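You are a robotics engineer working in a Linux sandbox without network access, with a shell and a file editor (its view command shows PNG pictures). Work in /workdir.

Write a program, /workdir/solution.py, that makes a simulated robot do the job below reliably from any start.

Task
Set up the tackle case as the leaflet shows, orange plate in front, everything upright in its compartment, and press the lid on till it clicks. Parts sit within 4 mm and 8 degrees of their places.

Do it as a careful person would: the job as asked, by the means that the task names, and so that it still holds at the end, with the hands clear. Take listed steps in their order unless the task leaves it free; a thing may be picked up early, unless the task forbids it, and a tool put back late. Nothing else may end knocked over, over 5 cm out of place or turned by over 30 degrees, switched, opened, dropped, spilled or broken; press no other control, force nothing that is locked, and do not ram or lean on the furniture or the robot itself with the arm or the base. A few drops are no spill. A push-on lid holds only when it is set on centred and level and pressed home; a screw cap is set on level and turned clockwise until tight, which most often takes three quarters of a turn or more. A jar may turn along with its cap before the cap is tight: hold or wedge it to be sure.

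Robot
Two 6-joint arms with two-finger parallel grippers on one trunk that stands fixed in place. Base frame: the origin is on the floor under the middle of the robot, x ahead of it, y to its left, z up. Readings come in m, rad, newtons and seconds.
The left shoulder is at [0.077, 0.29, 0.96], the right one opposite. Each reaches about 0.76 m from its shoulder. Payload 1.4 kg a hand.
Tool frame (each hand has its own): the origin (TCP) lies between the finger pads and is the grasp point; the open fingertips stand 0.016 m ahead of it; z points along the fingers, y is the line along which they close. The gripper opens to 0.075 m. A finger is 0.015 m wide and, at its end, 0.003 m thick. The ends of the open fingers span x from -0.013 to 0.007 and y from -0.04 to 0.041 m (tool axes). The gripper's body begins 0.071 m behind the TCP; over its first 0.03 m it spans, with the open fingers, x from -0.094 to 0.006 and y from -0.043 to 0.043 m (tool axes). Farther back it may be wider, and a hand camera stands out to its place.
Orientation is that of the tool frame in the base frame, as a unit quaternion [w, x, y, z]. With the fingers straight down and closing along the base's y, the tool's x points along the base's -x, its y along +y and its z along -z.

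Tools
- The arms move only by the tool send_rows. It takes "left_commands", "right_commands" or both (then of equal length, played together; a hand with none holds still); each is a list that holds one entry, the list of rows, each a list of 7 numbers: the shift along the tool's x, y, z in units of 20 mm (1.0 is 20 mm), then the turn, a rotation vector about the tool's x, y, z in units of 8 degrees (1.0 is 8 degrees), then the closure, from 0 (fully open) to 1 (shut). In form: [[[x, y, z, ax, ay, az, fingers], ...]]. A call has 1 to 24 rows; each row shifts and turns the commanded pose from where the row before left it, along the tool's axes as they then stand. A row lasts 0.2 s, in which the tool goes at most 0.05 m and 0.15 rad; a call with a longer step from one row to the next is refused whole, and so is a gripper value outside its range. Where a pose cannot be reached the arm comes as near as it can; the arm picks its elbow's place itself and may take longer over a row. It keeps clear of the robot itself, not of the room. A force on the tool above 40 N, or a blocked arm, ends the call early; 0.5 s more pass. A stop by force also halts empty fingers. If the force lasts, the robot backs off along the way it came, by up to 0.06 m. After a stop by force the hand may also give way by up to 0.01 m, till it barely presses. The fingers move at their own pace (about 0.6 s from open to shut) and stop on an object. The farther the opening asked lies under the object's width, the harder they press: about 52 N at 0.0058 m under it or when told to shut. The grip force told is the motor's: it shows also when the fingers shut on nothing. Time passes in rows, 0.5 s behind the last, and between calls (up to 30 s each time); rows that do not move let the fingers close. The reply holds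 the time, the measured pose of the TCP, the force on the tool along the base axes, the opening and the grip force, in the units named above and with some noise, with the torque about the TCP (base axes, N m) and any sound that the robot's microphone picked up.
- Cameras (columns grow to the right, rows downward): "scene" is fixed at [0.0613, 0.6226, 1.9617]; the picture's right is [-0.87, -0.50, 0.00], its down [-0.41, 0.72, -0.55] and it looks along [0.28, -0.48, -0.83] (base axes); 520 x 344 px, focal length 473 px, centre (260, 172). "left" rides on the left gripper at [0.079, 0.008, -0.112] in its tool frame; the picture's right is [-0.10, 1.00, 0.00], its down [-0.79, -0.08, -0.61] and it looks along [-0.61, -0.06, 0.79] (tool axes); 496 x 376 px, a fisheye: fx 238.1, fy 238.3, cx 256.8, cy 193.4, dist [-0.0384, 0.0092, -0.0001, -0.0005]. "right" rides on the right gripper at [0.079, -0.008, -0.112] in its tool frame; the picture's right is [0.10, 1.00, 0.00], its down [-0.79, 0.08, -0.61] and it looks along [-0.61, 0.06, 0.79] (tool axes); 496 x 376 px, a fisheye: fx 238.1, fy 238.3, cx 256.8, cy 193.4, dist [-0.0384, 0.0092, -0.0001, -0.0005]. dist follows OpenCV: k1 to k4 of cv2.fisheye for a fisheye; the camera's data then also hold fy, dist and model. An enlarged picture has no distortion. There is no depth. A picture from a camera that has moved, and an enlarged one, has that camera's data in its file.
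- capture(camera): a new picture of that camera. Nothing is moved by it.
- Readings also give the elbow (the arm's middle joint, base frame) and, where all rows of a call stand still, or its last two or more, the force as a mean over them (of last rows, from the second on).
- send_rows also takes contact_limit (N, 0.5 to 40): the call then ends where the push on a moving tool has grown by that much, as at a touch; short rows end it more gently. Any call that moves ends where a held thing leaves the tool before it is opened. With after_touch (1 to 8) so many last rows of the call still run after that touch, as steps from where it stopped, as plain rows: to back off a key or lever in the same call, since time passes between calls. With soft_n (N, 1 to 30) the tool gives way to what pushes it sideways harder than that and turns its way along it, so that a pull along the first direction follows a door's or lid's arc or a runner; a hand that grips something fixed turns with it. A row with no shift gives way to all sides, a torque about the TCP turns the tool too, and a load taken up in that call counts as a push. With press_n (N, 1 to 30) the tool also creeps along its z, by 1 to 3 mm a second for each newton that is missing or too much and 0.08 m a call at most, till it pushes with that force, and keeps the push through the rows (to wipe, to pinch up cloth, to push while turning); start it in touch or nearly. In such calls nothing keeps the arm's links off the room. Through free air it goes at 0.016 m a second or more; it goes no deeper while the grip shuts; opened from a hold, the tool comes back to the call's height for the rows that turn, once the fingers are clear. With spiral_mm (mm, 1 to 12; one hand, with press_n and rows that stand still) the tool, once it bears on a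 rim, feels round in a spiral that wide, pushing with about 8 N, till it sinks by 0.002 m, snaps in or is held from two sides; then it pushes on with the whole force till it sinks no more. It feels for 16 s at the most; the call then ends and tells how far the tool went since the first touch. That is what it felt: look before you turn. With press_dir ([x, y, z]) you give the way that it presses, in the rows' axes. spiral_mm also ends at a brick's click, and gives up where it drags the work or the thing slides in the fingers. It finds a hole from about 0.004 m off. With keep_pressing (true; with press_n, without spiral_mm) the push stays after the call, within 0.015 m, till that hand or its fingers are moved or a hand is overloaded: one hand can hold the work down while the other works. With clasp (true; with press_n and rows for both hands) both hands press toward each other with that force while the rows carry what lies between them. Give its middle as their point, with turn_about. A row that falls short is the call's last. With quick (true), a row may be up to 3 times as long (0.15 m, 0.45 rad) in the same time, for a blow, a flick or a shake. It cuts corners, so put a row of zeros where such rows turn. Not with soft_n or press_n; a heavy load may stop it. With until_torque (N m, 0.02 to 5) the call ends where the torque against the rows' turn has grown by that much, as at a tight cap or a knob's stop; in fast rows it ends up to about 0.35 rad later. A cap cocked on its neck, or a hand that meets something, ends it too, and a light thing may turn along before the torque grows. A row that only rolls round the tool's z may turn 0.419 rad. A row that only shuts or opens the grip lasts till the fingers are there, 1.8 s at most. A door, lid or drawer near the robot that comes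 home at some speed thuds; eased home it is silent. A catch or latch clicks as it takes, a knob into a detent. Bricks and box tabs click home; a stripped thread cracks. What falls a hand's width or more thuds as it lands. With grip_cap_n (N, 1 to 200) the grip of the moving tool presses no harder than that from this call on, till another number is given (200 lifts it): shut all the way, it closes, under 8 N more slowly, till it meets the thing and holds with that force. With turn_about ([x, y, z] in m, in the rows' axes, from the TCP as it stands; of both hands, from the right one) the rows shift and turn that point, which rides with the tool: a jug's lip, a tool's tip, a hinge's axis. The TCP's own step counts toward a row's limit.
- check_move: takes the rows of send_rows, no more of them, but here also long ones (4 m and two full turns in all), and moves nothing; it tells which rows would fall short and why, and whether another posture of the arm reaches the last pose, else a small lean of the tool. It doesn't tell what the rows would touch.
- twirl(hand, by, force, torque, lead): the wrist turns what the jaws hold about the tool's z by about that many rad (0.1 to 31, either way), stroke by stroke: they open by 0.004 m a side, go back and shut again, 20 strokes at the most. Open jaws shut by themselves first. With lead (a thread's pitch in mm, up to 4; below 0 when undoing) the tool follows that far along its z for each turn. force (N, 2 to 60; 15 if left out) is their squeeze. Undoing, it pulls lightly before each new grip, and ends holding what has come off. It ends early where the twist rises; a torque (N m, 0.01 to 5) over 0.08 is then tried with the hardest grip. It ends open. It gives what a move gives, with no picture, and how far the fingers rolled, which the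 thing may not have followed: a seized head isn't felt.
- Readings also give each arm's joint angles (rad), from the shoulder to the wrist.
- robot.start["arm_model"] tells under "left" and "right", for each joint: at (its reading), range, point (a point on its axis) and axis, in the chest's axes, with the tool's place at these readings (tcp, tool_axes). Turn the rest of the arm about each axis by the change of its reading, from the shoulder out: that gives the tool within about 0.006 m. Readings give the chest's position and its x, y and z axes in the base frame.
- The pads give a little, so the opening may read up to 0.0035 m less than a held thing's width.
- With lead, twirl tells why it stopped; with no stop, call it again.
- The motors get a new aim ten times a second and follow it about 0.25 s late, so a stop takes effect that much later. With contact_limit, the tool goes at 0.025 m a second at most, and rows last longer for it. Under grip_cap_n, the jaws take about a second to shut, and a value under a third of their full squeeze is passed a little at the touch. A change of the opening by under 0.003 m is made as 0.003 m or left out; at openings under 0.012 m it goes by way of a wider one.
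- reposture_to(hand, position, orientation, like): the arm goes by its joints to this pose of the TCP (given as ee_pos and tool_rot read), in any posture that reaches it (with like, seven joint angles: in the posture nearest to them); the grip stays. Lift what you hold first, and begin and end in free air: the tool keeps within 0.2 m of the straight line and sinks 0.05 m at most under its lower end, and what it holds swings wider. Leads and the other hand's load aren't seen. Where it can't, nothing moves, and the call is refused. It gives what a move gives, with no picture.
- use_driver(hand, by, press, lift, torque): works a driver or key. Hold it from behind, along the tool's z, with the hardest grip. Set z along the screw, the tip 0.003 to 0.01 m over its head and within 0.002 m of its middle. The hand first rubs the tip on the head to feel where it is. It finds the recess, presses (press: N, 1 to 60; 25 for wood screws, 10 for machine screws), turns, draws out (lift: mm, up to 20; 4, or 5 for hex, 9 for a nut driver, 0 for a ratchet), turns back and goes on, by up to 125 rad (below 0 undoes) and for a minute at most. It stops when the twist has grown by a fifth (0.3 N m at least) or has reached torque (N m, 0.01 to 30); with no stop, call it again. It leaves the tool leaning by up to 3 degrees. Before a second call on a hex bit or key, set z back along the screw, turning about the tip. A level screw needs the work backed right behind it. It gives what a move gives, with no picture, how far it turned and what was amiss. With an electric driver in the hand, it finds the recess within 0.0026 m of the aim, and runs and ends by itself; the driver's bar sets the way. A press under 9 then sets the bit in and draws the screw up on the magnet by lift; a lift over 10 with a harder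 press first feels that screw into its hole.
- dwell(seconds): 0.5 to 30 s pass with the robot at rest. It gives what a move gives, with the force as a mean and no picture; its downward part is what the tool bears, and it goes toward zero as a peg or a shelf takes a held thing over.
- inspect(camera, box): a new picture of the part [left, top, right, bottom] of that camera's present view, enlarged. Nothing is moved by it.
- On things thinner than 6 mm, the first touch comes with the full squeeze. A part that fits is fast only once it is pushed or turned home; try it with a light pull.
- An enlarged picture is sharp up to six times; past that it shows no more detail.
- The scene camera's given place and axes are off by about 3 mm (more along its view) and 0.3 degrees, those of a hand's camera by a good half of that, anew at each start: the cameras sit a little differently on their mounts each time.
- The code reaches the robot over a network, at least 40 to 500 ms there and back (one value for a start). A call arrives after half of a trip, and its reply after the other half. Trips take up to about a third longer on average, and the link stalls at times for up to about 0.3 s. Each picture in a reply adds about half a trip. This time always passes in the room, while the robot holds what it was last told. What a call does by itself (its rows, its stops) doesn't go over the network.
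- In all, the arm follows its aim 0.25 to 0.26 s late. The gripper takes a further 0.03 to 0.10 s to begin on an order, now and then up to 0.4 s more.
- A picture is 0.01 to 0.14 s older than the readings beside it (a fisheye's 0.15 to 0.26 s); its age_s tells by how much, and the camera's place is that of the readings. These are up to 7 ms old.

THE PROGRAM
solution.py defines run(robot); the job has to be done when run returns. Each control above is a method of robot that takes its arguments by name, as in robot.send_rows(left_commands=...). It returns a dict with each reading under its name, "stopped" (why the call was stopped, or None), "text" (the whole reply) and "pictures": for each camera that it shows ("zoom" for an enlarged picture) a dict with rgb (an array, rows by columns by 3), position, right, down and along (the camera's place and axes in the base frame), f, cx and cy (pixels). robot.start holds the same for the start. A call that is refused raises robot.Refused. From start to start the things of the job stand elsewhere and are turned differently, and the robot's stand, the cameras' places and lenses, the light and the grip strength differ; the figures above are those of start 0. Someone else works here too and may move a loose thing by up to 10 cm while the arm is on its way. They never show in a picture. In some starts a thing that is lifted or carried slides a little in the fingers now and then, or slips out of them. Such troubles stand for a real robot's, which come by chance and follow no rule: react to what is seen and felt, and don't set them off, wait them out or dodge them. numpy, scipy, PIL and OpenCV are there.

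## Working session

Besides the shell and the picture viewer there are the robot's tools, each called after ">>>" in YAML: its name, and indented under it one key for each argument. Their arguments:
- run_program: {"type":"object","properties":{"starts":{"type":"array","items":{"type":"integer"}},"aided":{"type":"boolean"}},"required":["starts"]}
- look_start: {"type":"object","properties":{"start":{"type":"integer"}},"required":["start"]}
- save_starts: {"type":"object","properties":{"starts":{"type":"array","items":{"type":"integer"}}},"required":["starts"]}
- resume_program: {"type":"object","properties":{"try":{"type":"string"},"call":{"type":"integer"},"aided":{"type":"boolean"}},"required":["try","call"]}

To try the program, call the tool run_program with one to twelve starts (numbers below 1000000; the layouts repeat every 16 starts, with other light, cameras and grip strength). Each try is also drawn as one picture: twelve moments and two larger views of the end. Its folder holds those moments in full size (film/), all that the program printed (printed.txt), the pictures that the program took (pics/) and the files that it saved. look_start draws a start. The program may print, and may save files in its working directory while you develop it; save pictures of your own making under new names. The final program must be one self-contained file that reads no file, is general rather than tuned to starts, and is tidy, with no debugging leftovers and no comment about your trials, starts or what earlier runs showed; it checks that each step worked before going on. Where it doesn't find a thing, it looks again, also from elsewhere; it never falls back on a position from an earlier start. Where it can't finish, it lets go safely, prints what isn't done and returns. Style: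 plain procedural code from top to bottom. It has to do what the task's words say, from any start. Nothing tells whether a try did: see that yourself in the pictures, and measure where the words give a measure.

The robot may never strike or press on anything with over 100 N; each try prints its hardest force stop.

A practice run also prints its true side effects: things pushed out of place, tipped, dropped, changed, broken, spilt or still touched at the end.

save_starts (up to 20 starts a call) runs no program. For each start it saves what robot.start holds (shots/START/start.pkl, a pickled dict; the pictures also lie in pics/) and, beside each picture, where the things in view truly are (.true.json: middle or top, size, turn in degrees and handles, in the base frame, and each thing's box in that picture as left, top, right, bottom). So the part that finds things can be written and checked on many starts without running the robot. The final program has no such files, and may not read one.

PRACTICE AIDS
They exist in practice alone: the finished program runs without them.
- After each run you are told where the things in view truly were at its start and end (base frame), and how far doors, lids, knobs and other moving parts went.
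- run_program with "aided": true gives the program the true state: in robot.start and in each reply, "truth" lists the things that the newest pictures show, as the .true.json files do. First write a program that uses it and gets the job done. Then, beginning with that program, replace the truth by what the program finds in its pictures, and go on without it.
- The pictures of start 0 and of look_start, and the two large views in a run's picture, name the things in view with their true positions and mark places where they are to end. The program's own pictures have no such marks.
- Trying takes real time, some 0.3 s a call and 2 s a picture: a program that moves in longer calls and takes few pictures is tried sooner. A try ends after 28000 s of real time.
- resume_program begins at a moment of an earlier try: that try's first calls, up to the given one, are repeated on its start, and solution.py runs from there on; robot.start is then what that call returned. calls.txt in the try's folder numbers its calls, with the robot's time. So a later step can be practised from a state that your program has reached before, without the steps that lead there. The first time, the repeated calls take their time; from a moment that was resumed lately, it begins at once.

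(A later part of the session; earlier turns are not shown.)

```bash
cd /workdir; cat src/b_cam.py
```

```text
# ---------------------------------------------------------------- shapes

def block(x, y, z):
    return grid(x, y, z).astype(float)


def turned(*profile):
    """Points of a round body, from (radius, height) pairs."""
    return np.array([[r * np.cos(a), r * np.sin(a), z] for r, z in profile for a in np.arange(0, 360, 15) * DEG])


def mirrored(heights, *profile):
    """Points of a prism that is symmetric about x, from (x, half width) pairs."""
    return np.array([[x, side * y, z] for x, y in profile for side in (-1, 1) for z in heights])


def footprint(half, z=0.001):
    """Points spread over a level box."""
    return grid(*[np.linspace(-h, h, int(2 * h / 0.012) + 2) for h in half], [z])


def hand_parts(width):
    """The hand as convex point sets in the tool frame: two lower fingers, two upper ones, body, camera."""
    lower = [(0.006, 0.016, 0.003), (-0.005, 0.016, 0.003), (0.007, -0.024, 0.010), (-0.045, -0.024, 0.010)]
    upper = lower[2:] + [(-0.094, -0.05, 0.022), (-0.094, -0.071, 0.022), (0.007, -0.071, 0.022)]
    parts = [np.array([[x, side * (width / 2 + y), z] for x, z, thick in profile for y in (0, thick)])
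             for profile in (lower, upper) for side in (-1, 1)]
    camera = [(0.101, -0.123), (0.088, -0.106), (0.084, -0.136), (0.0, -0.11), (0.0, -0.15)]
    return parts + [block([-0.094, 0.007], [-0.045, 0.045], [-0.17, -0.068]),
                    np.array([[x, y, z] for x, z in camera for y in (-0.02, 0.02)])]


RIM, WALL, ROW, SLOT_PITCH = 0.042, 0.003, 0.061, 0.0685
CASE_HALF = np.array([0.093, 0.14])


def rim_points():
    """Points along the top of the case's walls, the walls' directions there, and each point's wall."""
    long_walls = grid(ROW * np.arange(-1.5, 2), np.linspace(-0.132, 0.132, 45))
    across = grid(ROW * np.arange(-1, 2), np.linspace(-0.024, 0.024, 11)).sum(1)
    ends = grid([WALL / 2 - CASE_HALF[1], CASE_HALF[1] - WALL / 2], across)[:, ::-1]
    wall = np.repeat(np.arange(6), [45] * 4 + [33] * 2)
    return np.c_[np.vstack([long_walls, ends]), RIM - 0.0008 - 0.001 * np.isin(wall, (1, 2))], np.eye(3)[(wall < 4) * 1], wall


# ---------------------------------------------------------------- pictures

WOOD = np.array([5.13, 4.92, 4.57])


def pixels(lens, points):
    """Pixels of points in the camera's frame."""
    sideways, depth = points[..., :2], points[..., 2:]
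    if lens.get("model") != "fisheye":
        return [lens["cx"], lens["cy"]] + lens["f"] * sideways / np.maximum(depth, 1e-3)
    radius = norm(sideways, axis=-1, keepdims=True) + 1e-12
    angle = np.minimum(np.arctan2(radius, depth), 1.6)
    angle = angle * np.polyval([*lens["dist"][::-1], 1], angle ** 2)
    return [lens["cx"], lens["cy"]] + sideways / radius * angle * [lens["f"], lens["fy"]]


def project(view, points):
    return pixels(view.lens, apply(inv(view.pose), points))


def on_level(view, uv, height):
    """Where the rays through pixels meet a level plane."""
    lens = view.lens
    plane = (uv - [lens["cx"], lens["cy"]]) / [lens["f"], lens.get("fy", lens["f"])]
    if lens.get("model") == "fisheye":
        radius = angle = norm(plane, axis=-1, keepdims=True) + 1e-12
        for _ in range(4):
            angle = radius / np.polyval([*lens["dist"][::-1], 1], angle ** 2)
        plane = plane / radius * np.tan(np.minimum(angle, 1.5))
    rays = np.concatenate([plane, np.ones_like(plane[..., :1])], -1) @ view.pose[:3, :3].T
    return view.pose[:3, 3] + rays * (height - view.pose[2, 3]) / np.minimum(rays[..., 2:], -1e-3)


def sample(image, uv):
    uv = (uv - 0.5).astype(np.float32)
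    return cv2.remap(image, uv[..., 0], uv[..., 1], cv2.INTER_LINEAR, borderMode=cv2.BORDER_REPLICATE)


def cover(view, parts, margin=0):
    """Mask of the picture that convex point sets hide."""
    mask = np.zeros(view.rgb.shape[:2], np.uint8)
    for part in parts:
        edges = np.linspace(part[:, None], part[None], 5).reshape(-1, 3) if len(part) < 20 else part
        corners = np.clip(project(view, edges), -3000, 3000).astype(np.int32)
        cv2.fillConvexPoly(mask, cv2.convexHull(corners), 1)
    return cv2.dilate(mask, np.ones((2 * margin + 1,) * 2, np.uint8))


def snap(w, arm, target=None, radius=0.05):
    """A picture from a hand's camera; with a target point, an enlarged one of that radius around it."""
    if target is None:
        picture = w.robot.capture(camera=arm.hand)["pictures"][arm.hand]
    else:
        seen = apply(inv(eye_pose(w, arm)), target[None])[0]
        half = min(arm.lens["f"] * radius / norm(seen), 150)
        middle = np.clip(pixels(arm.lens, seen), half, np.array(arm.lens["rgb"].shape[1::-1]) - half)
        box = [int(v) for v in (*(middle - half), *(middle + half))]
        picture = w.robot.inspect(camera=arm.hand, box=box)["pictures"]["zoom"]
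    note_posture(w, arm, arm.q, camera_pose(picture) @ inv(arm.mount))
    view = SimpleNamespace(arm=arm, lens=picture, rgb=picture["rgb"], pose=eye_pose(w, arm), tints={})
    view.log = np.log(cv2.GaussianBlur(view.rgb.astype(np.float32), (0, 0), 0.6) + 4) - np.float32(arm.cast)
    in_the_way = []
    for each in w.arms:
        parts = hand_parts(each.width)[:5 if each is arm else 6]
        if each.held and target is None:
            parts += [apply(each.held.pose, shape) for _, shape in each.held.sort.parts if shape is not CLEAR_PLATE]
        parts = [apply(tool_pose(w, each), part) for part in parts]
        in_the_way += [part for part in parts if each is arm or apply(inv(view.pose), part)[:, 2].min() > 0.02]
    view.blind = cover(view, in_the_way, int(picture["f"] / 100))
    if target is None:
        v, u = np.indices(view.blind.shape)
        view.blind[np.hypot(u - picture["cx"], v - picture["cy"]) > 1.01 * picture["f"]] = 1
    view.blind[:2] = view.blind[-2:] = view.blind[:, :2] = view.blind[:, -2:] = 1
    return view


def tint(view, colour):
    """By how much each pixel passes as that colour; below zero it does not."""
    if colour not in view.tints:
        red, green, blue = np.moveaxis(view.log, 2, 0)
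        a, b = red - green, blue - green
        margins = {
            "red": lambda: [a - 0.68, b + 0.5],
            "pink": lambda: [2 * (a - 0.32), 0.78 - a, 2 * (b + 0.13), 2 * (0.3 - b), red - 4.4],
            "purple": lambda: [2 * (a - 0.06), b - 0.2],
            "blue": lambda: [2 * (-0.08 - a), b - 0.2],
            "teal": lambda: [-0.25 - a, b + 0.28, 0.28 - b],
            "green": lambda: [-0.17 - a, -0.27 - b],
            "yellow": lambda: [-0.62 - b, 2 * (0.29 - 0.22 * b - a), a + 0.1],
            "orange": lambda: [2 * (a - 0.5), 2 * (a - 0.29 + 0.22 * b), -0.5 - b],
            "black": lambda: [4.45 - red, 2 * (0.33 - a), 2 * (a + 0.2), 2 * (0.24 - b)],
            "grey": lambda: [2 * (0.37 - np.abs(a - b)), 2 * (0.22 - np.abs(a)), red - 4.0],
            "wood": lambda: [a - 0.12, 0.34 - a, -0.22 - b, b + 0.6, red - 4.5],
        }
        view.tints[colour] = np.min(margins[colour](), 0)
    return view.tints[colour]


def balance(w, arm):
    """Finds a camera's colour cast from the wooden table under it."""
    view = snap(w, arm)
    uv = project(view, grid(np.arange(0.38, 0.75, 0.01), np.arange(-0.55, 0.55, 0.01), [0]))[:, None]
    colours = sample(view.log, uv)[sample(view.blind, uv) == 0]
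    arm.cast = np.median(colours[colours[:, 0] - colours[:, 2] > 0.3], 0) - WOOD


def seat_camera(w, arm, views):
    """Finds how the camera sits on the hand, from where the open fingertips show in several pictures."""
    light = np.exp(np.median([view.log[..., 0] for view in views], 0))
    tips = np.array([[0.0052, side * (arm.width / 2 + 0.0018), 0.015] for side in (-1, 1)])
    found = []
    for u, v in pixels(arm.lens, apply(inv(arm.mount), tips)).astype(int) - 12:
        window = light[v:v + 24, u:u + 24]
        dark, bright = np.percentile(window, 5), np.median(window[:4])
        finger = np.clip(2 * (bright - window) / max(bright - dark, 1) - 0.5, 0, 1)
        labels = ndimage.label(finger > 0.1)[0]
        finger *= labels == labels[-1, finger[-1].argmax()]
        rows = finger.sum(1) + 1e-6
        tip = finger * np.clip((14 - np.cumsum(rows)) / rows + 1, 0, 1)[:, None] + 1e-9
        found.append(np.array(ndimage.center_of_mass(tip))[::-1] + [u + 0.5, v + 0.5])

    def misses(state):
        seen = apply(inv(arm.mount @ nudge(state[:, arm.errors[MOUNT]])), tips)
        return (pixels(arm.lens, seen) - found).reshape(-1, 4)

    if np.abs(misses(w.state[None])).max() < 9:
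        correct(w, misses, 0.3 ** 2 * np.eye(4))


def consensus(w, strength, reach, rates):
    """The unknowns, each of spread 1, that bring most points onto strong edges. Each point has a row of
    strengths from -reach to reach, and a row of rates at which the unknowns move it."""
    count, guesses = strength.shape[1], w.random.normal(size=(3000, 6))
    for stage in range(9):
        blurred = ndimage.gaussian_filter1d(strength, max(count / 8 * 0.62 ** stage, 0.8), axis=1)
        blurred[:, [0, -1]] = 0
        index = np.clip(np.rint((guesses @ rates.T / reach + 1) * (count - 1) / 2).astype(int), 0, count - 1)
        score = blurred[np.arange(len(rates)), index].sum(1) * np.exp(-0.01 * (guesses ** 2).sum(1))
        best = guesses[np.argsort(-score)[:40]]
        a, b, c = best[w.random.integers(0, 40, (3, 600))]
        guesses = np.vstack([best, a + 0.6 * (b - c) + w.random.normal(size=a.shape) * 0.1 * 0.6 ** stage])
    return best[0]


# ---------------------------------------------------------------- the case as a calibration target

def rim_profiles(view, grey, T, reach):
    """Looks across each visible rim point for a bright stripe, with the case at T in the camera's frame.

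    Returns the steps across (pixels), the stripe's strength there, how a nudge of the case moves each
    point across, and each point's wall.
    """
    points, along, wall = rim_points()
    uv = pixels(view.lens, apply(T, points))
    rates = np.stack([pixels(view.lens, apply(T, points + 1e-5 * e)) - uv for e in np.eye(3)], 1) / 1e-5
    normal = (rates * along[..., None]).sum(1)[:, ::-1] * [-1, 1]
    normal /= norm(normal, axis=1, keepdims=True) + 1e-9
    rates = (rates * normal[:, None]).sum(2)
    half = np.maximum(np.abs((rates[:, :2] * along[:, 1::-1]).sum(1)) * WALL / 2, 0.7)[:, None]
    steps = np.arange(-reach, reach + 0.01, 0.25 if reach < 4 else 0.5)
    rise, fall = [sample(grey, uv[:, None] + normal[:, None] * (steps + side * (half - 0.7))[..., None])
                  - sample(grey, uv[:, None] + normal[:, None] * (steps + side * (half + 0.7))[..., None])
                  for side in (-1, 1)]
    seen = (sample(view.blind, uv[:, None])[:, 0] == 0) & (apply(T, points)[:, 2] > 0.02)
    return steps, rise[seen], fall[seen], np.c_[rates, np.cross(points, rates)][seen], wall[seen]


def fit_rim(w, view, T, spread):
    """Fits the rim of the case to a picture, from pose T in the camera's frame with that covariance.

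    Returns the pose, its information matrix, and the share of each wall that agrees (nan: not in view).
    """
    grey = cv2.GaussianBlur(np.log(view.rgb[..., 1:].mean(2, dtype=np.float32) + 10), (0, 0), 0.6)
    root, J = np.linalg.cholesky(spread), rim_profiles(view, grey, T, 1)[3]
    if len(J) < 40:
        return T, np.zeros((6, 6)), np.full(6, np.nan)
    reach = int(np.clip(2.5 * np.percentile(norm(J @ root, axis=1), 80), 5, 60))
    steps, rise, fall, J, _ = rim_profiles(view, grey, T, reach)
    stripe = np.clip(rise + fall + np.minimum(rise, fall), 0, 0.3)
    prior, start, T = inv(spread), T, T @ nudge(root @ consensus(w, stripe, reach, J @ root))
    for reach in (3.5, 2.5, 2, 1.5, 1.5):
        steps, rise, fall, J, wall = rim_profiles(view, grey, T, reach)
        peak = np.clip((rise + fall).argmax(1), 1, len(steps) - 2)
        left, top, right = np.take_along_axis(rise + fall, peak[:, None] + [-1, 0, 1], 1).T
        miss = steps[peak] + np.clip((left - right) / np.minimum(left - 2 * top + right, -1e-9), -2, 2) / 8
        trust = np.clip(top / 0.15, 0, 1) ** 2 * (np.abs(steps[peak]) < reach - 0.3)
        step = np.zeros(6)
        for _ in range(5):
            weight = 4 * trust / (1 + ((miss - J @ step) / 0.4) ** 2)
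            information = J.T @ (J * weight[:, None])
            step = np.linalg.solve(information + prior, J.T @ (weight * miss) - prior @ offset(inv(start) @ T))
        T = T @ nudge(step)
    agrees = (np.abs(miss - J @ step) < 0.7) & (trust > 0.2)
    return T, information, np.array([agrees[wall == k].mean() if (wall == k).sum() > 9 else np.nan for k in range(6)])


def case_misses(w, arm, T):
    """How far the case lies from pose T in the camera's frame, as a function of the filter's state."""
    return lambda state: offset(inv(eye_pose(w, arm, state) @ T) @ case_pose(w, state))


def rim_holds(shares):
    """Whether a fit is borne out by enough walls to pin the case down."""
    seen = ~np.isnan(shares)
    return seen[:4].sum() > 1 and seen[4:].any() and shares[seen].min() > 0.25 and shares[seen].mean() > 0.65


def absorb(w, view, T, information):
    """Corrects the arm's errors and the case's place from the case's pose T in the camera's frame."""
    noise = 1.5 * inv(information + np.eye(6)) + np.diag(np.repeat([0.0001, 0.0003], 3)) ** 2
    miss, H = slopes(case_misses(w, view.arm, T), w.state)
    if miss @ np.linalg.solve(H @ w.spread @ H.T + noise, miss) > 40:
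        loosen_case(w, 0.01, 0.05)
    correct(w, case_misses(w, view.arm, T), noise)
    view.pose = eye_pose(w, view.arm)


def track_case(w, view):
    """Looks for the case where it is expected. Tells whether it is there."""
    T = inv(view.pose) @ case_pose(w)
    H = slopes(case_misses(w, view.arm, T), w.state)[1]
    spread = 2 * H @ w.spread @ H.T + np.diag(np.repeat([0.0015, 0.003], 3)) ** 2
    T, information, shares = fit_rim(w, view, T, spread)
    if rim_holds(shares):
        absorb(w, view, T, information)
    return rim_holds(shares)


def spot_case(w, view):
    """Looks for the case anywhere in a picture: a grey oblong with the right rim. Tells whether it is there."""
    cell = 0.006
    xs, ys = np.arange(0.2, 0.95, cell), np.arange(-0.6, 0.6, cell)
    uv = project(view, grid(xs, ys, [0.03]).reshape(len(xs), len(ys), 3))
    grey = np.where(sample(view.blind, uv) > 0, 0, np.where(sample(tint(view, "grey"), uv) > 0, 1, -1))
    span, yaws, scores = np.arange(-32, 33) * cell, w.state[CASE_STATE][2] + np.arange(-90, 90, 7.5) * DEG, []
    for yaw in yaws:
        beyond = (np.abs(grid(span, span) @ about(2, yaw)[:2, :2]) - CASE_HALF - 0.005).max(1)
        pattern = np.select([beyond < 0, beyond < 0.03], [1.0, -1.0]).reshape(65, 65)
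        scores.append(cv2.filter2D(grey.astype(np.float32), -1, pattern, borderType=cv2.BORDER_CONSTANT))
    scores, fits = np.array(scores), []
    for _ in range(3):
        k, i, j = np.unravel_index(scores.argmax(), scores.shape)
        scores[:, max(i - 20, 0):i + 20, max(j - 20, 0):j + 20] = -np.inf
        for along in (0, -0.02, 0.02):
            guess = inv(view.pose) @ flat(xs[i], ys[j], yaws[k]) @ pose([along, 0, 0])
            fits.append(fit_rim(w, view, guess, np.diag([0.01, 0.012, 0.01, 0.04, 0.04, 0.07]) ** 2))
        good = [fit for fit in fits if rim_holds(fit[2]) and np.sum(fit[2] > 0.5) >= 5]
        if good:
            T, information, _ = max(good, key=lambda fit: np.nansum(fit[2]))
            w.state[CASE_STATE] = *(view.pose @ T)[:2, 3], heading(view.pose @ T)
            loosen_case(w, 0.1, 1)
            absorb(w, view, T, information)
            return True
    return False
```

```bash
cd /workdir; cat src/c_things.py
```

```text
# ---------------------------------------------------------------- things

POT = turned((0.0184, 0), (0.0193, 0.016), (0.0195, 0.0226), (0.0179, 0.024))
SPOOL = turned((0.0229, 0.0172), (0.0229, 0.0185), (0.0224, 0.019))
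BOBBER = turned((0.0135, 0.0139), (0.0125, 0.0237), (0.0066, 0.029))
WEIGHT = turned((0.0118, 0), (0.013, 0.003), (0.0127, 0.008), (0.0113, 0.015), (0.0075, 0.021), (0.004, 0.0246))
LURE = mirrored((0.001, 0.014), (-0.0228, 0.0036), (-0.003, 0.0096), (0.0188, 0.0105), (0.0345, 0.0056), (0.0378, 0.0015))
TAIL = mirrored((0.006, 0.0094), (-0.038, 0.0095), (-0.023, 0.0033))
DIVIDER = np.vstack([block([-0.027, 0.027], [-0.001, 0.001], [0]), block([-0.0285, 0.0285], [-0.001, 0.001], [0.003, 0.036])])
RACKED_DIVIDER = block([-0.0285, 0.0285], [-0.001, 0.001], [0.012, 0.036])
HANDLE = block([-0.0395, 0.0395], [-0.0063, 0.0063], [0.0125, 0.0345])
LID_HALF, LID_TOP = np.array([0.1432, 0.0949]), 0.012
CLEAR_PLATE = block(*np.outer(LID_HALF, [-1, 1]), [0, LID_TOP])
RACK_FLOOR, CASE_FLOOR = 0.008, 0.004


def kind(name, parts, half, height, grip_height, symmetry=0.0, level=0.0):
    """A sort of thing: its coloured convex parts, half its footprint, its height, where it is gripped, the
    turn after which it looks the same (0 if round), and the height at which it stands before it is packed."""
    half = np.broadcast_to(half, 2)
    return SimpleNamespace(name=name, parts=parts, half=half, extent=LID_HALF if name == "lid" else half,
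                           height=height, grip_height=grip_height, symmetry=symmetry, level=level)


KINDS = {each.name: each for each in (
    kind("gold lure", [("yellow", LURE), ("red", TAIL)], (0.0385, 0.011), 0.016, 0.013, 2 * np.pi),
    kind("teal lure", [("teal", LURE), ("red", TAIL)], (0.0385, 0.011), 0.016, 0.013, 2 * np.pi),
    kind("green pot", [("green", POT)], 0.0195, 0.024, 0.017),
    kind("black pot", [("black", POT)], 0.0195, 0.024, 0.017),
    kind("spool", [("blue", SPOOL)], 0.023, 0.019, 0.014),
    kind("red bobber", [("red", BOBBER)], 0.0135, 0.035, 0.016),
    kind("yellow bobber", [("yellow", BOBBER)], 0.0135, 0.035, 0.016),
    kind("pink weight", [("pink", WEIGHT)], 0.013, 0.03, 0.013),
    kind("purple weight", [("purple", WEIGHT)], 0.013, 0.03, 0.013),
    kind("divider", [("orange", DIVIDER)], (0.0285, 0.001), 0.036, 0.028, np.pi, RACK_FLOOR),
    kind("lid", [("orange", HANDLE), ("grey", CLEAR_PLATE)], (0.0405, 0.007), 0.035, 0.026, np.pi))}
DIVIDERS, LID = KINDS["divider"], KINDS["lid"]


def place(name, x, y, yaw=0.0, z=CASE_FLOOR):
    """A place in the case, and whether its part is there."""
    return SimpleNamespace(sort=KINDS[name], pose=flat(x, y, yaw, z), filled=False)


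def leaflet():
    """The places that the leaflet shows, in its order."""
    outer, inner = 0.1033, 0.0343
    return [place("divider", ROW, 0), place("divider", 0, SLOT_PITCH), place("divider", 0, -SLOT_PITCH),
            place("divider", -ROW, SLOT_PITCH), place("divider", -ROW, 0), place("divider", -ROW, -SLOT_PITCH),
            place("gold lure", ROW, 0.069, -np.pi / 2), place("teal lure", ROW, -0.069, -np.pi / 2),
            place("green pot", 0, outer), place("spool", 0, 0.032),
            place("spool", 0, -0.032), place("black pot", 0, -outer),
            place("red bobber", -ROW, outer), place("yellow bobber", -ROW, inner),
            place("pink weight", -ROW, -inner), place("purple weight", -ROW, -outer),
            place("lid", 0, 0, np.pi / 2, 0.034)]


def silhouette(view, points):
    """The corners of a convex point set that make its outline in a picture, in order."""
    seen = apply(inv(view.pose), points)
    plane = (seen[:, :2] / np.maximum(seen[:, 2:], 1e-3)).astype(np.float32)
    return points[cv2.convexHull(plane, returnPoints=False)[:, 0]]


def outline(view, points):
    """Points spread along a silhouette, their pixels, and the outward normals there."""
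    ring = silhouette(view, points)
    sides = np.roll(ring, -1, 0) - ring
    lengths = norm(project(view, ring + sides) - project(view, ring), axis=1)
    counts = np.ceil(lengths / max(lengths.sum() / 70, 1) + 1e-6).astype(int)
    side = np.repeat(np.arange(len(ring)), counts)
    points = ring[side] + sides[side] * np.concatenate([(np.arange(n) + 0.5) / n for n in counts])[:, None]
    uv = project(view, points)
    normal = (project(view, points + 0.01 * sides[side]) - uv)[:, ::-1] * [1, -1]
    return points, uv, normal / (norm(normal, axis=1, keepdims=True) + 1e-12)


def compartment(w, points):
    """A number for the compartment in which each point of the case frame lies; 0 outside the case."""
    row = np.rint(points[:, 0] / ROW)
    number = 10 * (row + 2)
    for x, y in [each.pose[:2, 3] for each in w.places if each.filled and each.sort is DIVIDERS]:
        number += (row == round(x / ROW)) & (points[:, 1] > y)
    return number * (np.abs(points[:, :2]) < CASE_HALF).all(1)


def behind_wall(w, view, points):
    """Which points the walls and dividers of the case hide from the camera."""
    eye, points = apply(inv(case_pose(w)), view.pose[None, :3, 3])[0], apply(inv(case_pose(w)), points)
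    at_rim = points + (eye - points) * np.clip((RIM + 0.002 - points[:, 2:]) / max(eye[2] - points[:, 2].min(), 1e-3), 0, 1)
    return compartment(w, points) != compartment(w, at_rim)


def edge_profiles(w, view, parts, T, steps, fine):
    """Looks across the outline of a thing at pose T for the place where its colour ends; if fine, for any
    sharp step, as sheen takes the colour from the very edge.

    Returns the edge's strength at those steps (pixels) across each visible point, how a nudge of
    the thing moves each point, and the share of the outline that is in view.
    """
    found, half = [], max(2 * (steps[1] - steps[0]), 1)
    for colour, shape in parts:
        points, uv, normal = outline(view, apply(T, shape))
        seen = (sample(view.blind, uv[:, None])[:, 0] == 0) & ~behind_wall(w, view, points)
        others = [apply(T, other) for _, other in parts if other is not shape and other is not CLEAR_PLATE]
        if others:
            seen &= sample(cover(view, others, 1), uv[:, None])[:, 0] == 0
        rates = np.stack([((project(view, points + 1e-5 * e) - uv) * normal).sum(1) for e in T[:3, :3].T], 1) / 1e-5
        inner, middle, outer = [uv[:, None] + normal[:, None] * (steps + shift)[:, None] for shift in (-half, 0, half)]
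        drop = np.tanh(4 * sample(tint(view, colour), inner)) - np.tanh(4 * sample(tint(view, colour), outer))
        if fine:
            drop = 0.2 * drop + np.tanh(2 * norm(sample(view.log, inner) - sample(view.log, outer), axis=2))
        drop = np.maximum(drop, 0) * (sample(view.blind, middle) == 0)
        found.append(np.c_[drop, rates, np.cross(apply(inv(T), points), rates), seen])
    found = np.vstack(found)
    seen = found[:, -1] > 0
    return found[seen, :-7], found[seen, -7:-1], seen.mean()


def fit_outline(w, view, parts, T, spread):
    """Fits a thing's coloured parts to a picture, from pose T with that spread (shifts and turns, its own axes).

    Returns the pose, the share of the visible outline that agrees, and the share that is in view.
    """
    scale = view.lens["f"] / norm(T[:3, 3] - view.pose[:3, 3])
    first, last = float(np.clip(2.5 * scale * max(spread[:3]), 4, 60)), max(2.0, 0.001 * scale)
    prior, start = np.diag(1 / (np.array(spread) + 1e-5) ** 2), T
    for reach, fine in ((first, False), (0.6 * first, False), (3.5 * last, True), (last, True), (last, True)):
        steps = np.linspace(-reach, reach, 49)
        drop, J, in_view = edge_profiles(w, view, parts, T, steps, fine)
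        if fine and reach > last:
            root = np.minimum(spread, np.repeat([0.0015, 0.06], 3))
            T = T @ nudge(root * consensus(w, np.minimum(drop, 0.6), reach, J * root))
            continue
        peak = np.argmax(drop * (1 - 0.5 * (steps / reach) ** 2), 1)
        weight = drop ** 2 * (np.abs(steps - steps[peak][:, None]) <= max(reach / 12, 1)) + 1e-9
        miss, trust = weight @ steps / weight.sum(1), np.clip(drop[np.arange(len(J)), peak] / 0.4, 0, 1) ** 2
        step = np.zeros(6)
        for _ in range(4):
            weight = trust / (1 + ((miss - J @ step) / (0.3 * reach)) ** 2) / (0.6 * reach) ** 2
            step = np.linalg.solve(J.T @ (J * weight[:, None]) + prior, J.T @ (weight * miss) - prior @ offset(inv(start) @ T))
        T = T @ nudge(step)
    agrees = (np.abs(miss - J @ step) < 0.6 + 0.0003 * scale) & (trust > 0.2)
    return T, agrees.sum() / max(len(agrees), 1), in_view


def blob_shape(moments):
    """Middle and covariance of a patch of pixels."""
    area = moments["m00"] + 1e-9
    spread = np.array([[moments["mu20"], moments["mu11"]], [moments["mu11"], moments["mu02"]]]) / area
    return np.array([moments["m10"], moments["m01"]]) / area, spread + 0.5 * np.eye(2)


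def guess_poses(view, sort, shape, middle, spread, level):
    """Poses of a thing whose main part, of that shape, would make such a patch; the likeliest first."""
    point = on_level(view, middle, level + (shape[:, 2].min() + shape[:, 2].max()) / 2)
    guesses = []
    for yaw in np.arange(0, sort.symmetry or 0.01, 7.5 * DEG):
        T = flat(*(point - about(2, yaw) @ shape.mean(0))[:2], yaw, level)
        model = blob_shape(cv2.moments(project(view, silhouette(view, apply(T, shape))).astype(np.float32)))
        guesses.append((norm(np.log(np.linalg.eigvals(inv(model[1]) @ spread).real)), yaw, T))
    guesses.sort(key=lambda guess: guess[0])
    opposite = [guess for guess in guesses if abs(wrap(guess[1] - guesses[0][1])) > 150 * DEG]
    return [T for unlike, _, T in guesses[:1] + opposite[:1] if unlike < 1.2]


def filled(w, view, parts, T):
    """The least share of a part's visible inside that has the part's colour."""
    shares = []
    for colour, shape in parts:
        ring = outline(view, apply(T, shape))[0]
        inside = np.linspace(ring, ring.mean(0), 6)[1:-1].reshape(-1, 3)
        uv = project(view, inside)[:, None]
        seen = (sample(view.blind, uv)[:, 0] == 0) & ~behind_wall(w, view, inside)
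        shares.append(np.mean(sample(tint(view, colour), uv)[seen] > 0) if seen.any() else 0.5)
    return min(shares[0], 0.4 + min(shares))


def in_case(w, T, margin=0.0):
    return bool((np.abs((inv(case_pose(w)) @ T)[:2, 3]) < CASE_HALF + margin).all())


def within(sort, T, point, margin):
    return bool((np.abs(apply(inv(T), point[None])[0, :2]) < sort.half + margin).all())


def share_of(view, colour, points):
    """The share of the visible points that has a colour; nan if most are hidden."""
    uv = project(view, points)[:, None]
    seen = sample(view.blind, uv) == 0
    return np.mean(sample(tint(view, colour), uv)[seen] > 0) if seen.mean() > 0.5 else np.nan


def near_enough(view, point):
    return norm(point - view.pose[:3, 3]) < 2.6 * view.pose[2, 3] + 0.05


def lid_poses(view, middle):
    """The pose of the lid, if the orange patch at that pixel is its handle: the clear plate greys the wood around."""
    poses = flat(*on_level(view, middle, HANDLE[:, 2].mean())[:2], np.arange(0, 180, 5) * DEG)
    points = footprint(LID_HALF - 0.01, LID_TOP)
    shares = np.nan_to_num([share_of(view, "grey", apply(T, points[np.abs(points[:, 1]) > 0.03])) for T in poses])
    return [poses[ndimage.uniform_filter1d(shares, 5, mode="wrap").argmax()]] if shares.max() > 0.6 else []


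def spot(w, view, sort):
    """Sightings of things of a sort that stand on the table or in the case."""
    parts = [("orange", RACKED_DIVIDER)] if sort is DIVIDERS else sort.parts
    colour, shape = parts[0]
    mask = ((tint(view, colour) > 0) & (view.blind == 0)).astype(np.uint8)
    _, labels, boxes, _ = cv2.connectedComponentsWithStats(mask)
    found = []
    for label in np.flatnonzero(boxes[1:, 4] > 20) + 1:
        hull = cv2.convexHull(np.argwhere(labels == label)[:, ::-1].astype(np.float32) + 0.5)
        middle, spread = blob_shape(cv2.moments(hull))
        point = on_level(view, middle, 0.015)
        if not (0.24 < point[0] < 0.86 and abs(point[1]) < 0.8 and near_enough(view, point)):
            continue
        if colour == "orange" and in_case(w, pose(point), 0.025):
            continue
        guesses = guess_poses(view, sort, shape, middle, spread, CASE_FLOOR if in_case(w, pose(point)) else sort.level)
        if colour == "orange":
            lids = lid_poses(view, middle)
            guesses = lids if sort is LID else [] if lids else guesses
        for T in guesses:
            T, agrees, in_view = fit_outline(w, view, parts, T, standing(sort, 0.005 if sort is LID else 0.003))
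            fill = filled(w, view, parts, T)
            if agrees > 0.6 and in_view > 0.45 and fill > 0.55:
                doubt = norm(point - view.pose[:3, 3]) ** 2 / (view.pose[2, 3] * (agrees * in_view) ** 2)
                found.append(SimpleNamespace(sort=sort, pose=T, doubt=doubt, merit=agrees * fill * len(sort.parts)))
    return found


def standing(sort, shift):
    """The spread of a thing that stands level, within about that much of where it is expected."""
    return [shift, shift, 0.001, 0, 0, 30 * shift * (sort.symmetry > 0)]


def overlap(a, b):
    return within(a.sort, a.pose, b.pose[:3, 3], 0.008) or within(b.sort, b.pose, a.pose[:3, 3], 0.008)


def notice(w, view):
    """Brings the list of loose things up to date with a picture."""
    w.things = [thing for thing in w.things if not (near_enough(view, thing.pose[:3, 3]) and share_of(
        view, "wood", apply(thing.pose, footprint(0.6 * thing.sort.half, thing.sort.height / 3))) > 0.8)]
    settled = [SimpleNamespace(sort=each.sort, pose=case_pose(w) @ each.pose) for each in w.places if each.filled]
    sorts = [sort for sort in KINDS.values() if any(each.sort is sort and not each.filled for each in w.places)]
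    for seen in sorted((seen for sort in sorts for seen in spot(w, view, sort)), key=lambda seen: -seen.merit):
        if any(overlap(seen, other) for other in settled):
            continue
        settled.append(seen)
        known = [thing for thing in w.things if overlap(seen, thing)]
        if not known:
            w.things.append(seen)
        elif seen.doubt < known[0].doubt and (seen.sort is known[0].sort or seen.merit > known[0].merit):
            vars(known[0]).update(vars(seen))
    for thing in w.things:
        if thing.sort is DIVIDERS and not any(within(DIVIDERS, T, thing.pose[:3, 3], 0.018) for T in w.rack):
            w.rack.append(thing.pose)
```

```bash
cd /workdir; cat src/d_plan.py; cat dev/hooks.py
```

```text
# ---------------------------------------------------------------- room for the hand

TRAVEL_HEIGHT, RELEASE_GAP, WALL_OPENING = 0.062, 0.002, 0.02
RACK_CELL = (0.035, 0.019)


def prism(T, half, top, rounding=0.0):
    """An upright obstacle whose footprint is a box with rounded corners."""
    return [*T[:2, 3], heading(T), *half, rounding, top]


def prisms_of(sort, T):
    body = prism(T, sort.half, T[2, 3] + sort.height, sort.half[1] if not sort.symmetry else 0)
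    return [body, prism(T, LID_HALF, T[2, 3] + LID_TOP)] if sort is LID else [body]


def case_prisms(case, places):
    """The walls and ribs of the case at that pose, and what is in those places."""
    rows = ROW * np.arange(-1.5, 2)
    boxes = [(x, 0, WALL / 2, CASE_HALF[1]) for x in rows]
    boxes += [(0, side * (CASE_HALF[1] - WALL / 2), CASE_HALF[0], WALL / 2) for side in (-1, 1)]
    boxes += [(x, y, 0.0055, 0.004) for x, y in grid(rows, SLOT_PITCH * np.arange(-1, 2))]
    walls = [prism(case @ flat(x, y), half, RIM) for x, y, *half in boxes]
    return walls + [row for each in places for row in prisms_of(each.sort, case @ each.pose)]


def table_prisms(w, skip=None):
    """The rack and the loose things."""
    rack = [prism(T, RACK_CELL, 0.02) for T in w.rack]
    return rack + [row for thing in w.things if thing is not skip for row in prisms_of(thing.sort, thing.pose)]


def obstacles(w, skip=None):
    return case_prisms(case_pose(w), [each for each in w.places if each.filled]) + table_prisms(w, skip)


def clearance(points, prisms):
    """Least distance of each set of points from the obstacles; below zero inside one."""
    least = np.full(points.shape[:-1], 0.06)
    low = points[..., 2] < RIM + 0.02
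    near, found = points[low], least[low]
    for x, y, yaw, half_x, half_y, rounding, top in prisms:
        beyond = np.abs((near[:, :2] - [x, y]) @ about(2, yaw)[:2, :2]) - [half_x - rounding, half_y - rounding]
        beside = norm(np.maximum(beyond, 0), axis=1) + np.minimum(np.maximum(*beyond.T), 0) - rounding
        found = np.minimum(found, np.maximum(beside, near[:, 2] - top))
    least[low] = found
    return least.min(-1)


def hand_points(width):
    """Points along the edges of the fingers, and over the hand's body and camera."""
    parts = hand_parts(width)
    edges = [np.linspace(part[:4], part[4:], 21) for part in parts[:2]]
    edges += [np.linspace(part[[0, 1, 2, 3]], part[[8, 9, 4, 5]], 19) for part in parts[2:4]]
    body = grid(np.linspace(-0.094, 0.007, 6), np.linspace(-0.045, 0.045, 6), [-0.068])
    camera = np.linspace(parts[5][::2], parts[5][1::2], 4)
    return np.vstack([each.reshape(-1, 3) for each in edges + [body, camera]])


def hovering(T, load=np.zeros((1, 3))):
    """Tool poses above T at which the hand and the points of its load pass over everything."""
    lowest = apply(T, np.vstack([*hand_parts(0.05), load]))[..., 2].min(-1)
    return pose(np.maximum(TRAVEL_HEIGHT - lowest, 0)[..., None] * [0, 0, 1]) @ T


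def strain(w, arm, T):
    """How hard tool poses are for an arm: 0 at ease, infinite out of reach."""
    q = joints_for(w, arm, T)
    room = np.minimum(q - JOINT_LOW, JOINT_HIGH - q)
    cost = (np.maximum(1 - room / [0.2, 0.2, 0.5, 0.15, 0.25, 0.2], 0) ** 2) @ [3, 3, 6, 3, 3, 3]
    return np.where(room.min(-1) > 0.02, cost + 0.3 * q[..., 4] ** 2, np.inf)


def crowding(T, width, prisms):
    """How tight it is for the hand at tool poses T with that opening: 0 with room, infinite where it hits."""
    points = apply(T, hand_points(width))
    room = np.minimum(clearance(points, prisms), 4 * points[..., 2].min(-1) - 0.004)
    return np.where(room > 0.0005, 4 * np.maximum(1 - room / 0.007, 0) ** 2, np.inf)


def awkwardness(w, arm, T, width, prisms):
    """The cost of coming straight down to tool poses T."""
    cost = np.maximum(strain(w, arm, T), strain(w, arm, hovering(T)))
    cost[cost < np.inf] += crowding(T[cost < np.inf], width, prisms)
    return cost


# ---------------------------------------------------------------- grasps

PAD = pose([0, 0, -0.008])


def grips(sort):
    """Poses of the tool in a thing's frame, and what each costs."""
    leans = np.r_[-20:41:10, 15, 25, 35, 45:61:3]
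    shifts = {"divider": [0], "lid": [0, -0.015, -0.028]}.get(sort.name, [0, -0.006, -0.011])
    rises = [0, 0.004] if sort.height > 0.02 else [0]
    yaw, lean, shift, rise = grid([0, 180] if sort.symmetry else [0], leans, shifts, rises).T
    keep = (lean > 44) | ((shift == 0) & (rise == 0))
    yaw, lean, shift, rise = yaw[keep], lean[keep], shift[keep], rise[keep]
    forth = 0.004 * (sort.symmetry > np.pi)
    poses = (flat(forth, 0, yaw * DEG) @ flat(shift, 0, 0, sort.grip_height + rise)
             @ pose([0, 0, 0], attitude(0, lean * DEG)) @ PAD)
    return poses, ((lean - 15) / 25) ** 2 - 300 * shift + 200 * rise


def slants(sort):
    """Turns of the tool about a thing that stands, which shutting the fingers undoes, and what each costs."""
    if not sort.symmetry:
        return flat(0, 0, np.arange(0, 360, 15) * DEG), np.zeros(24)
    twists, tips = {"divider": ([0], [0]), "lid": ([0, -8, 8], np.r_[-24:25:8])}.get(
        sort.name, (np.r_[-45:46:15], [0, -10, 10]))
    twist, tip = grid(twists, tips).T
    pivot = pose([0, 0, sort.grip_height - 0.008])
    lift = pose(np.abs(tip)[:, None] * [0, 0, 0.00015])
    return (lift @ flat(0, 0, twist * DEG) @ pivot @ pose([0, 0, 0], about(0, tip * DEG)) @ inv(pivot),
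            (twist / 15) ** 2 + np.abs(tip) / 6)


def opening_for(sort, gap_each_side, twist=0.0):
    across = (2 * sort.half[1] + 0.022 * abs(np.sin(twist))) / abs(np.cos(twist)) if sort.symmetry else 2 * sort.half[1]
    return min(across + 2 * gap_each_side, FULL_OPENING)


def taking_costs(w, arm, thing, prisms):
    """Tool poses, openings and costs for taking a thing, by slant and grip."""
    sort, (turns, turn_cost), (holds, hold_cost) = thing.sort, slants(thing.sort), grips(thing.sort)
    poses = thing.pose @ turns[:, None] @ holds
    spare = 0.004 if in_case(w, thing.pose) and sort is not LID else 0.008
    widths = np.array([opening_for(sort, spare, heading(turn)) for turn in turns])
    costs = np.zeros(poses.shape[:2])
    for width in set(widths):
        costs[widths == width] = awkwardness(w, arm, poses[widths == width], width, prisms)
    return poses, widths, costs + turn_cost[:, None] + hold_cost


def laying_poses(sort, T):
    """Tool poses for laying a thing at T, by turn and grip."""
    turns = np.arange(0, 2 * np.pi, sort.symmetry or 15 * DEG)
    return T @ flat(0, 0, turns)[:, None] @ grips(sort)[0]


def loose(w, sort):
    return [thing for thing in w.things if thing.sort is sort]


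def serving(w, sort):
    """The arms that may pack a sort of thing: dividers and lid come from the side on which they were found."""
    if sort in (DIVIDERS, LID) and loose(w, sort):
        return [w.arms[int(np.mean([thing.pose[1, 3] for thing in loose(w, sort)]) < 0)]]
    return w.arms


def transfers(w, thing, goals):
    """For each goal that a thing can be brought to in one grip, the easiest way to do so."""
    prisms, holds = obstacles(w, thing), grips(thing.sort)[0]
    takings = [(arm, *taking_costs(w, arm, thing, prisms)) for arm in w.arms]
    for goal in goals:
        poses, plans = laying_poses(thing.sort, goal), []
        for arm, takes, widths, taking in takings:
            some, laying = taking.min(0) < np.inf, np.full(poses.shape[:2], np.inf)
            if some.any():
                laying[:, some] = awkwardness(w, arm, poses[:, some], opening_for(thing.sort, RELEASE_GAP), prisms)
            grip = np.argmin(taking.min(0) + laying.min(0))
            slant, turn = taking[:, grip].argmin(), laying[:, grip].argmin()
            plans.append(SimpleNamespace(
                thing=thing, goal=goal, arm=arm, cost=taking[slant, grip] + laying[turn, grip],
                approach=inv(thing.pose) @ takes[slant, grip], width=widths[slant], hold=holds[grip],
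                turn=inv(goal) @ poses[turn, grip] @ inv(holds[grip]), laying=laying[turn, grip]))
        if min(plan.cost for plan in plans) < np.inf:
            yield min(plans, key=lambda plan: plan.cost)


def free_spots(w, thing, zone):
    """Poses on the table at which a thing would stand clear of the others and of a zone, the handiest first."""
    half, yaws = thing.sort.extent, np.arange(0, thing.sort.symmetry or 0.01, 60 * DEG)
    spots = flat(*grid(np.arange(w.edge + half[0] + 0.02, 0.58, 0.03), np.arange(-0.5, 0.51, 0.03), yaws).T)
    room = clearance(apply(spots, footprint(half)), table_prisms(w, thing) + swept([case_pose(w)]) + zone)
    way = norm(spots[:, :2, 3] - thing.pose[:2, 3], axis=1) + 2 * np.abs(spots[:, 0, 3] - 0.4) - 4 * room
    return spots[[k for k in np.argsort(way) if room[k] > 0.025]]


# ---------------------------------------------------------------- where the case should stand

def stand_costs(w, stands, places):
    """For poses of the case, the cost of the hardest of those places."""
    worst = np.zeros(len(stands))
    for each in places:
        poses = laying_poses(each.sort, each.pose)
        earlier = w.places[:[other is each for other in w.places].index(True)]
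        cost = crowding(poses, opening_for(each.sort, RELEASE_GAP), case_prisms(np.eye(4), earlier)) + grips(each.sort)[1]
        some, alive = cost < cost.min() + 4, worst < np.inf
        poses = raised(stands[alive, None] @ poses[some], 0.04)
        reach = np.min([strain(w, arm, poses) for arm in serving(w, each.sort)], 0)
        worst[alive] = np.maximum(worst[alive], (reach + cost[some] - cost.min()).min(1))
    return worst


def case_route(start, goal):
    """Poses of the case on its way: a wide turn is made on arrival, a slight one as it goes."""
    turn, share = wrap(heading(goal) - heading(start)), np.linspace(0, 1, 11)
    points = start[:2, 3] + share[:, None] * (goal - start)[:2, 3]
    if abs(turn) < 45 * DEG:
        return flat(*points.T, heading(start) + share * turn)
    return np.concatenate([flat(*points.T, heading(start)),
                           flat(*points[-1], heading(start) + np.linspace(0, turn, 19)[1:])])


def swept(route):
    return [prism(T, CASE_HALF + 0.003, RIM) for T in route]


def blocking(w, route):
    """The small parts that stand in the way of the case."""
    parts = [thing for thing in w.things if thing.sort not in (DIVIDERS, LID) and not in_case(w, thing.pose)]
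    return [thing for thing in parts if clearance(apply(thing.pose, footprint(thing.sort.half)), swept(route)) < 0.012]


def best_stand(w, places, slack):
    """Where the case should stand, turned by slack at most, for those places to be within easy reach; or None."""
    case = case_pose(w)
    xs = np.arange(max(w.edge + CASE_HALF[0] - 0.01, 0.43), 0.55, 0.015)
    stands = flat(*grid(xs, np.arange(-0.16, 0.17, 0.02), np.arange(-slack, slack + 0.01, 10 * DEG)).T)
    stands = np.concatenate([case[None], stands]) if abs(wrap(heading(case))) < slack + 6 * DEG else stands
    costs = stand_costs(w, stands, places) + (wrap(heading(stands)) / slack) ** 2
    costs += 3 * norm(stands[:, :2, 3] - case[:2, 3], axis=1) + 1.5 * np.any(stands != case, axis=(1, 2))
    fixed = [prism(T, RACK_CELL, 1) for T in w.rack] + [prism(thing.pose, LID_HALF, 1) for thing in loose(w, LID)]
    best, least = None, np.inf
    for k in np.argsort(costs):
        if costs[k] >= least:
            break
        route = case_route(case, stands[k])
        outline = apply(route, footprint(CASE_HALF))
        room = clearance(outline, fixed)
        if room.min() >= min(room[0], 0.01) and outline[..., 0].max() < w.back:
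            cost = costs[k] + 0.4 * len(blocking(w, route)) * np.any(stands[k] != case)
            best, least = (stands[k], cost) if cost < least else (best, least)
    return best


def best_stroke(w, route):
    """The arm and the grip on a wall that slide the case farthest along a route, and the poses that it covers."""
    long_walls = grid(ROW * np.arange(-1.5, 2), SLOT_PITCH * np.arange(-1.5, 2), [-90, 90], np.r_[-10:46:9])
    end_walls = grid(ROW * np.arange(-1, 2), np.array([-1, 1]) * (CASE_HALF[1] - WALL / 2), [0, 180], np.r_[-10:46:9])
    x, y, yaw, lean = np.vstack([long_walls, end_walls]).T
    holds = flat(x, y, yaw * DEG, RIM - 0.008) @ pose([0, 0, 0], attitude(0, lean * DEG)) @ PAD
    best = SimpleNamespace(cost=np.inf)
    for arm in w.arms:
        strains = np.array([strain(w, arm, raised(T @ holds, 0.02)) for T in route])
        strains[0] = awkwardness(w, arm, route[0] @ holds, WALL_OPENING, obstacles(w))
        strains = np.maximum.accumulate(strains) + 20 * np.hypot(x, y) + ((lean - 10) / 25) ** 2
        costs = strains[1:] + np.linspace(15, 0, len(route))[1:, None]
        steps, grip = np.unravel_index(costs.argmin(), costs.shape)
        if costs.min() < best.cost:
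            best = SimpleNamespace(cost=costs.min(), arm=arm, hold=holds[grip], route=route[:steps + 2])
    return best


# ================= dev hooks
import pickle, time, traceback
np.set_printoptions(precision=3,suppress=True,linewidth=220)
class Tap:
    def __init__(s,robot): s.r=robot; s.start=robot.start; s.Refused=robot.Refused; s.log=[]; s.w=None; s.truth=robot.start.get('truth'); s.npic=0
    def __getattr__(s,name):
        def f(**k):
            t0=time.time(); r=getattr(s.r,name)(**k); r2=dict(r); r2['wall']=(t0,time.time())
            if r.get('pictures'):
                s.npic+=1; r2['pictures']={c:{**p,'rgb':cv2.imencode('.png',p['rgb'])[1]} for c,p in r['pictures'].items()}
            if 'truth' in r: s.truth=r['truth']
            if r.get('stopped'): note('STOP',r['stopped'])
            for l in r.get('text','').split('\n'):
                if any(x in l for x in('sound','click','thud','hear')): note('TEXT',l)
            w=s.w
            if w is not None and r.get('pictures'): r2['world']=pickle.dumps(dict(things=[(t.sort.name,t.pose) for t in w.things],filled=[p.filled for p in w.places],held=[a.held and (a.held.sort.name,a.held.pose) for a in w.arms]))
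            s.log.append((name,k,r2,None if w is None else dict(state=w.state.copy(),**({'spread':w.spread.copy()} if r.get('pictures') else {}),arms=[{k:getattr(a,k) for k in('q','aim','way','width','cast','closure')} for a in w.arms]))); return r
        return f
    def save(s): pickle.dump((s.start,s.log),open('log.pkl','wb'))
def at(p,yaw=0,lean=0,tip=0): return pose(p,attitude(yaw*DEG,lean*DEG,tip*DEG))
_begin=begin
def begin(robot):
    w=_begin(robot); robot.w=w; return w
_run=globals().get('run')
def run(robot):
    t=TAP[0]=Tap(robot)
    try: (globals().get('exp') or _run)(t)
    except Exception: print(traceback.format_exc()[-1500:])
    finally: t.save(); open('notes.txt','w').write('\n'.join(NOTES))
def tru(robot,name): return [t for t in robot.truth if name in t['name']]
def rel(w,arm,T):
    "thing pose in case frame, mm/deg"
    o=offset(inv(case_pose(w))@T); return np.r_[o[:3]*1000,o[3:]/DEG].round(1)
def quick_cal(w,arms):
    w.state[CASE_STATE]=[.55,-.05,0]
    for a in w.arms: get_in_step(w,a); glide(w,a,at([.30,.42*a.side,.24],10*a.side,12))
    for a in arms:
        s=a.side; glide(w,a,at([.46,.08*s,.25],-25*s,17)); balance(w,a); vs=[snap(w,a)]; ok=[spot_case(w,vs[0])]
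        for yaw,lean,h,dx,dy in((-50*s,22,.17,-.06,.05),(15*s,25,.16,-.08,0),(-20*s,40,.2,0,.04)):
            P=w.state[CASE_STATE]; glide(w,a,at([min(P[0]+dx,.48 if lean<30 else .56),np.clip(P[1]*s+dy,0,1)*s,h],yaw,lean)); vs.append(snap(w,a)); ok.append(track_case(w,vs[-1]))
        seat_camera(w,a,vs); print('cal',ok,w.state[CASE_STATE])
        if a is not arms[-1]: glide(w,a,at([.30,.42*s,.24],10*s,12))
def last(robot): return robot.log[-1][2]
NOTES=[]; TAP=[None]
def note(*a):
    NOTES.append(f"{len(TAP[0].log) if TAP[0] else 0} "+' '.join(np.array2string(x,precision=3 if np.abs(x).max()<1.0 else 1,suppress_small=True) if isinstance(x,np.ndarray) else f'{x:.4g}' if isinstance(x,float) else str(x) for x in a))

import io
class _P(pickle.Pickler):
    def persistent_id(s,o):
        if isinstance(o,Tap): return 'robot'
        if isinstance(o,SimpleNamespace) and KINDS.get(getattr(o,'name',None)) is o: return o.name
def checkpoint(w):
    n=len(TAP[0].log)+TAP[0].__dict__.get('base',0); _P(open(f'ck{n}.pkl','wb')).dump(w); note('CK',n)
def restore(robot,path):
    u=type('U',(pickle.Unpickler,),{'persistent_load':lambda s,k: robot if k=='robot' else KINDS[k]})
    w=robot.w=u(open(path,'rb')).load(); robot.base=int(path.split('ck')[-1][:-4]); robot.start0=True; return w

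def true_case(truth):
    c=[t for t in truth if 'case' in t['name']]
    if not c: return None
    T=flat(*c[0]['centre'][:2],(c[0]['yaw']+90)*DEG)@pose([.0015,0,0]); P=np.array([p.pose[:2,3] for p in leaflet()[:6]])
    D=np.array([t['centre'][:2] for t in truth if t['name']=='divider' and t['centre'][2]<.764]).reshape(-1,2)
    if len(D)>2:
        L=apply(inv(T),np.c_[D,0*D[:,0]])[:,:2]; k=norm(L[:,None]-P,axis=2).argmin(1); P=P[k]
        A=np.zeros((len(D),2,3)); A[:,0,0]=A[:,1,1]=1; A[:,0,2]=-P[:,1]; A[:,1,2]=P[:,0]; A=A.reshape(-1,3)
        x=np.linalg.solve(A.T@A+np.diag([1,1,.005]),A.T@(L-P).ravel()); T=T@flat(*x)
    return T
def true_miss(target,truth=None):
    truth=truth or TAP[0].truth; C=truth and true_case(truth)
    if C is None: return None
    G=C@target.pose; t=min((t for t in truth if target.sort.name.split()[-1] in t['name']),key=lambda t:norm(t['centre'][:2]-G[:2,3]),default=None)
    if t is None: return None
    o=offset(inv(G)@flat(*t['centre'][:2],t['yaw']*DEG)); return np.r_[o[:2]*1000,o[5]/DEG*(target.sort.symmetry>0),t['tilt']].round(1)
```

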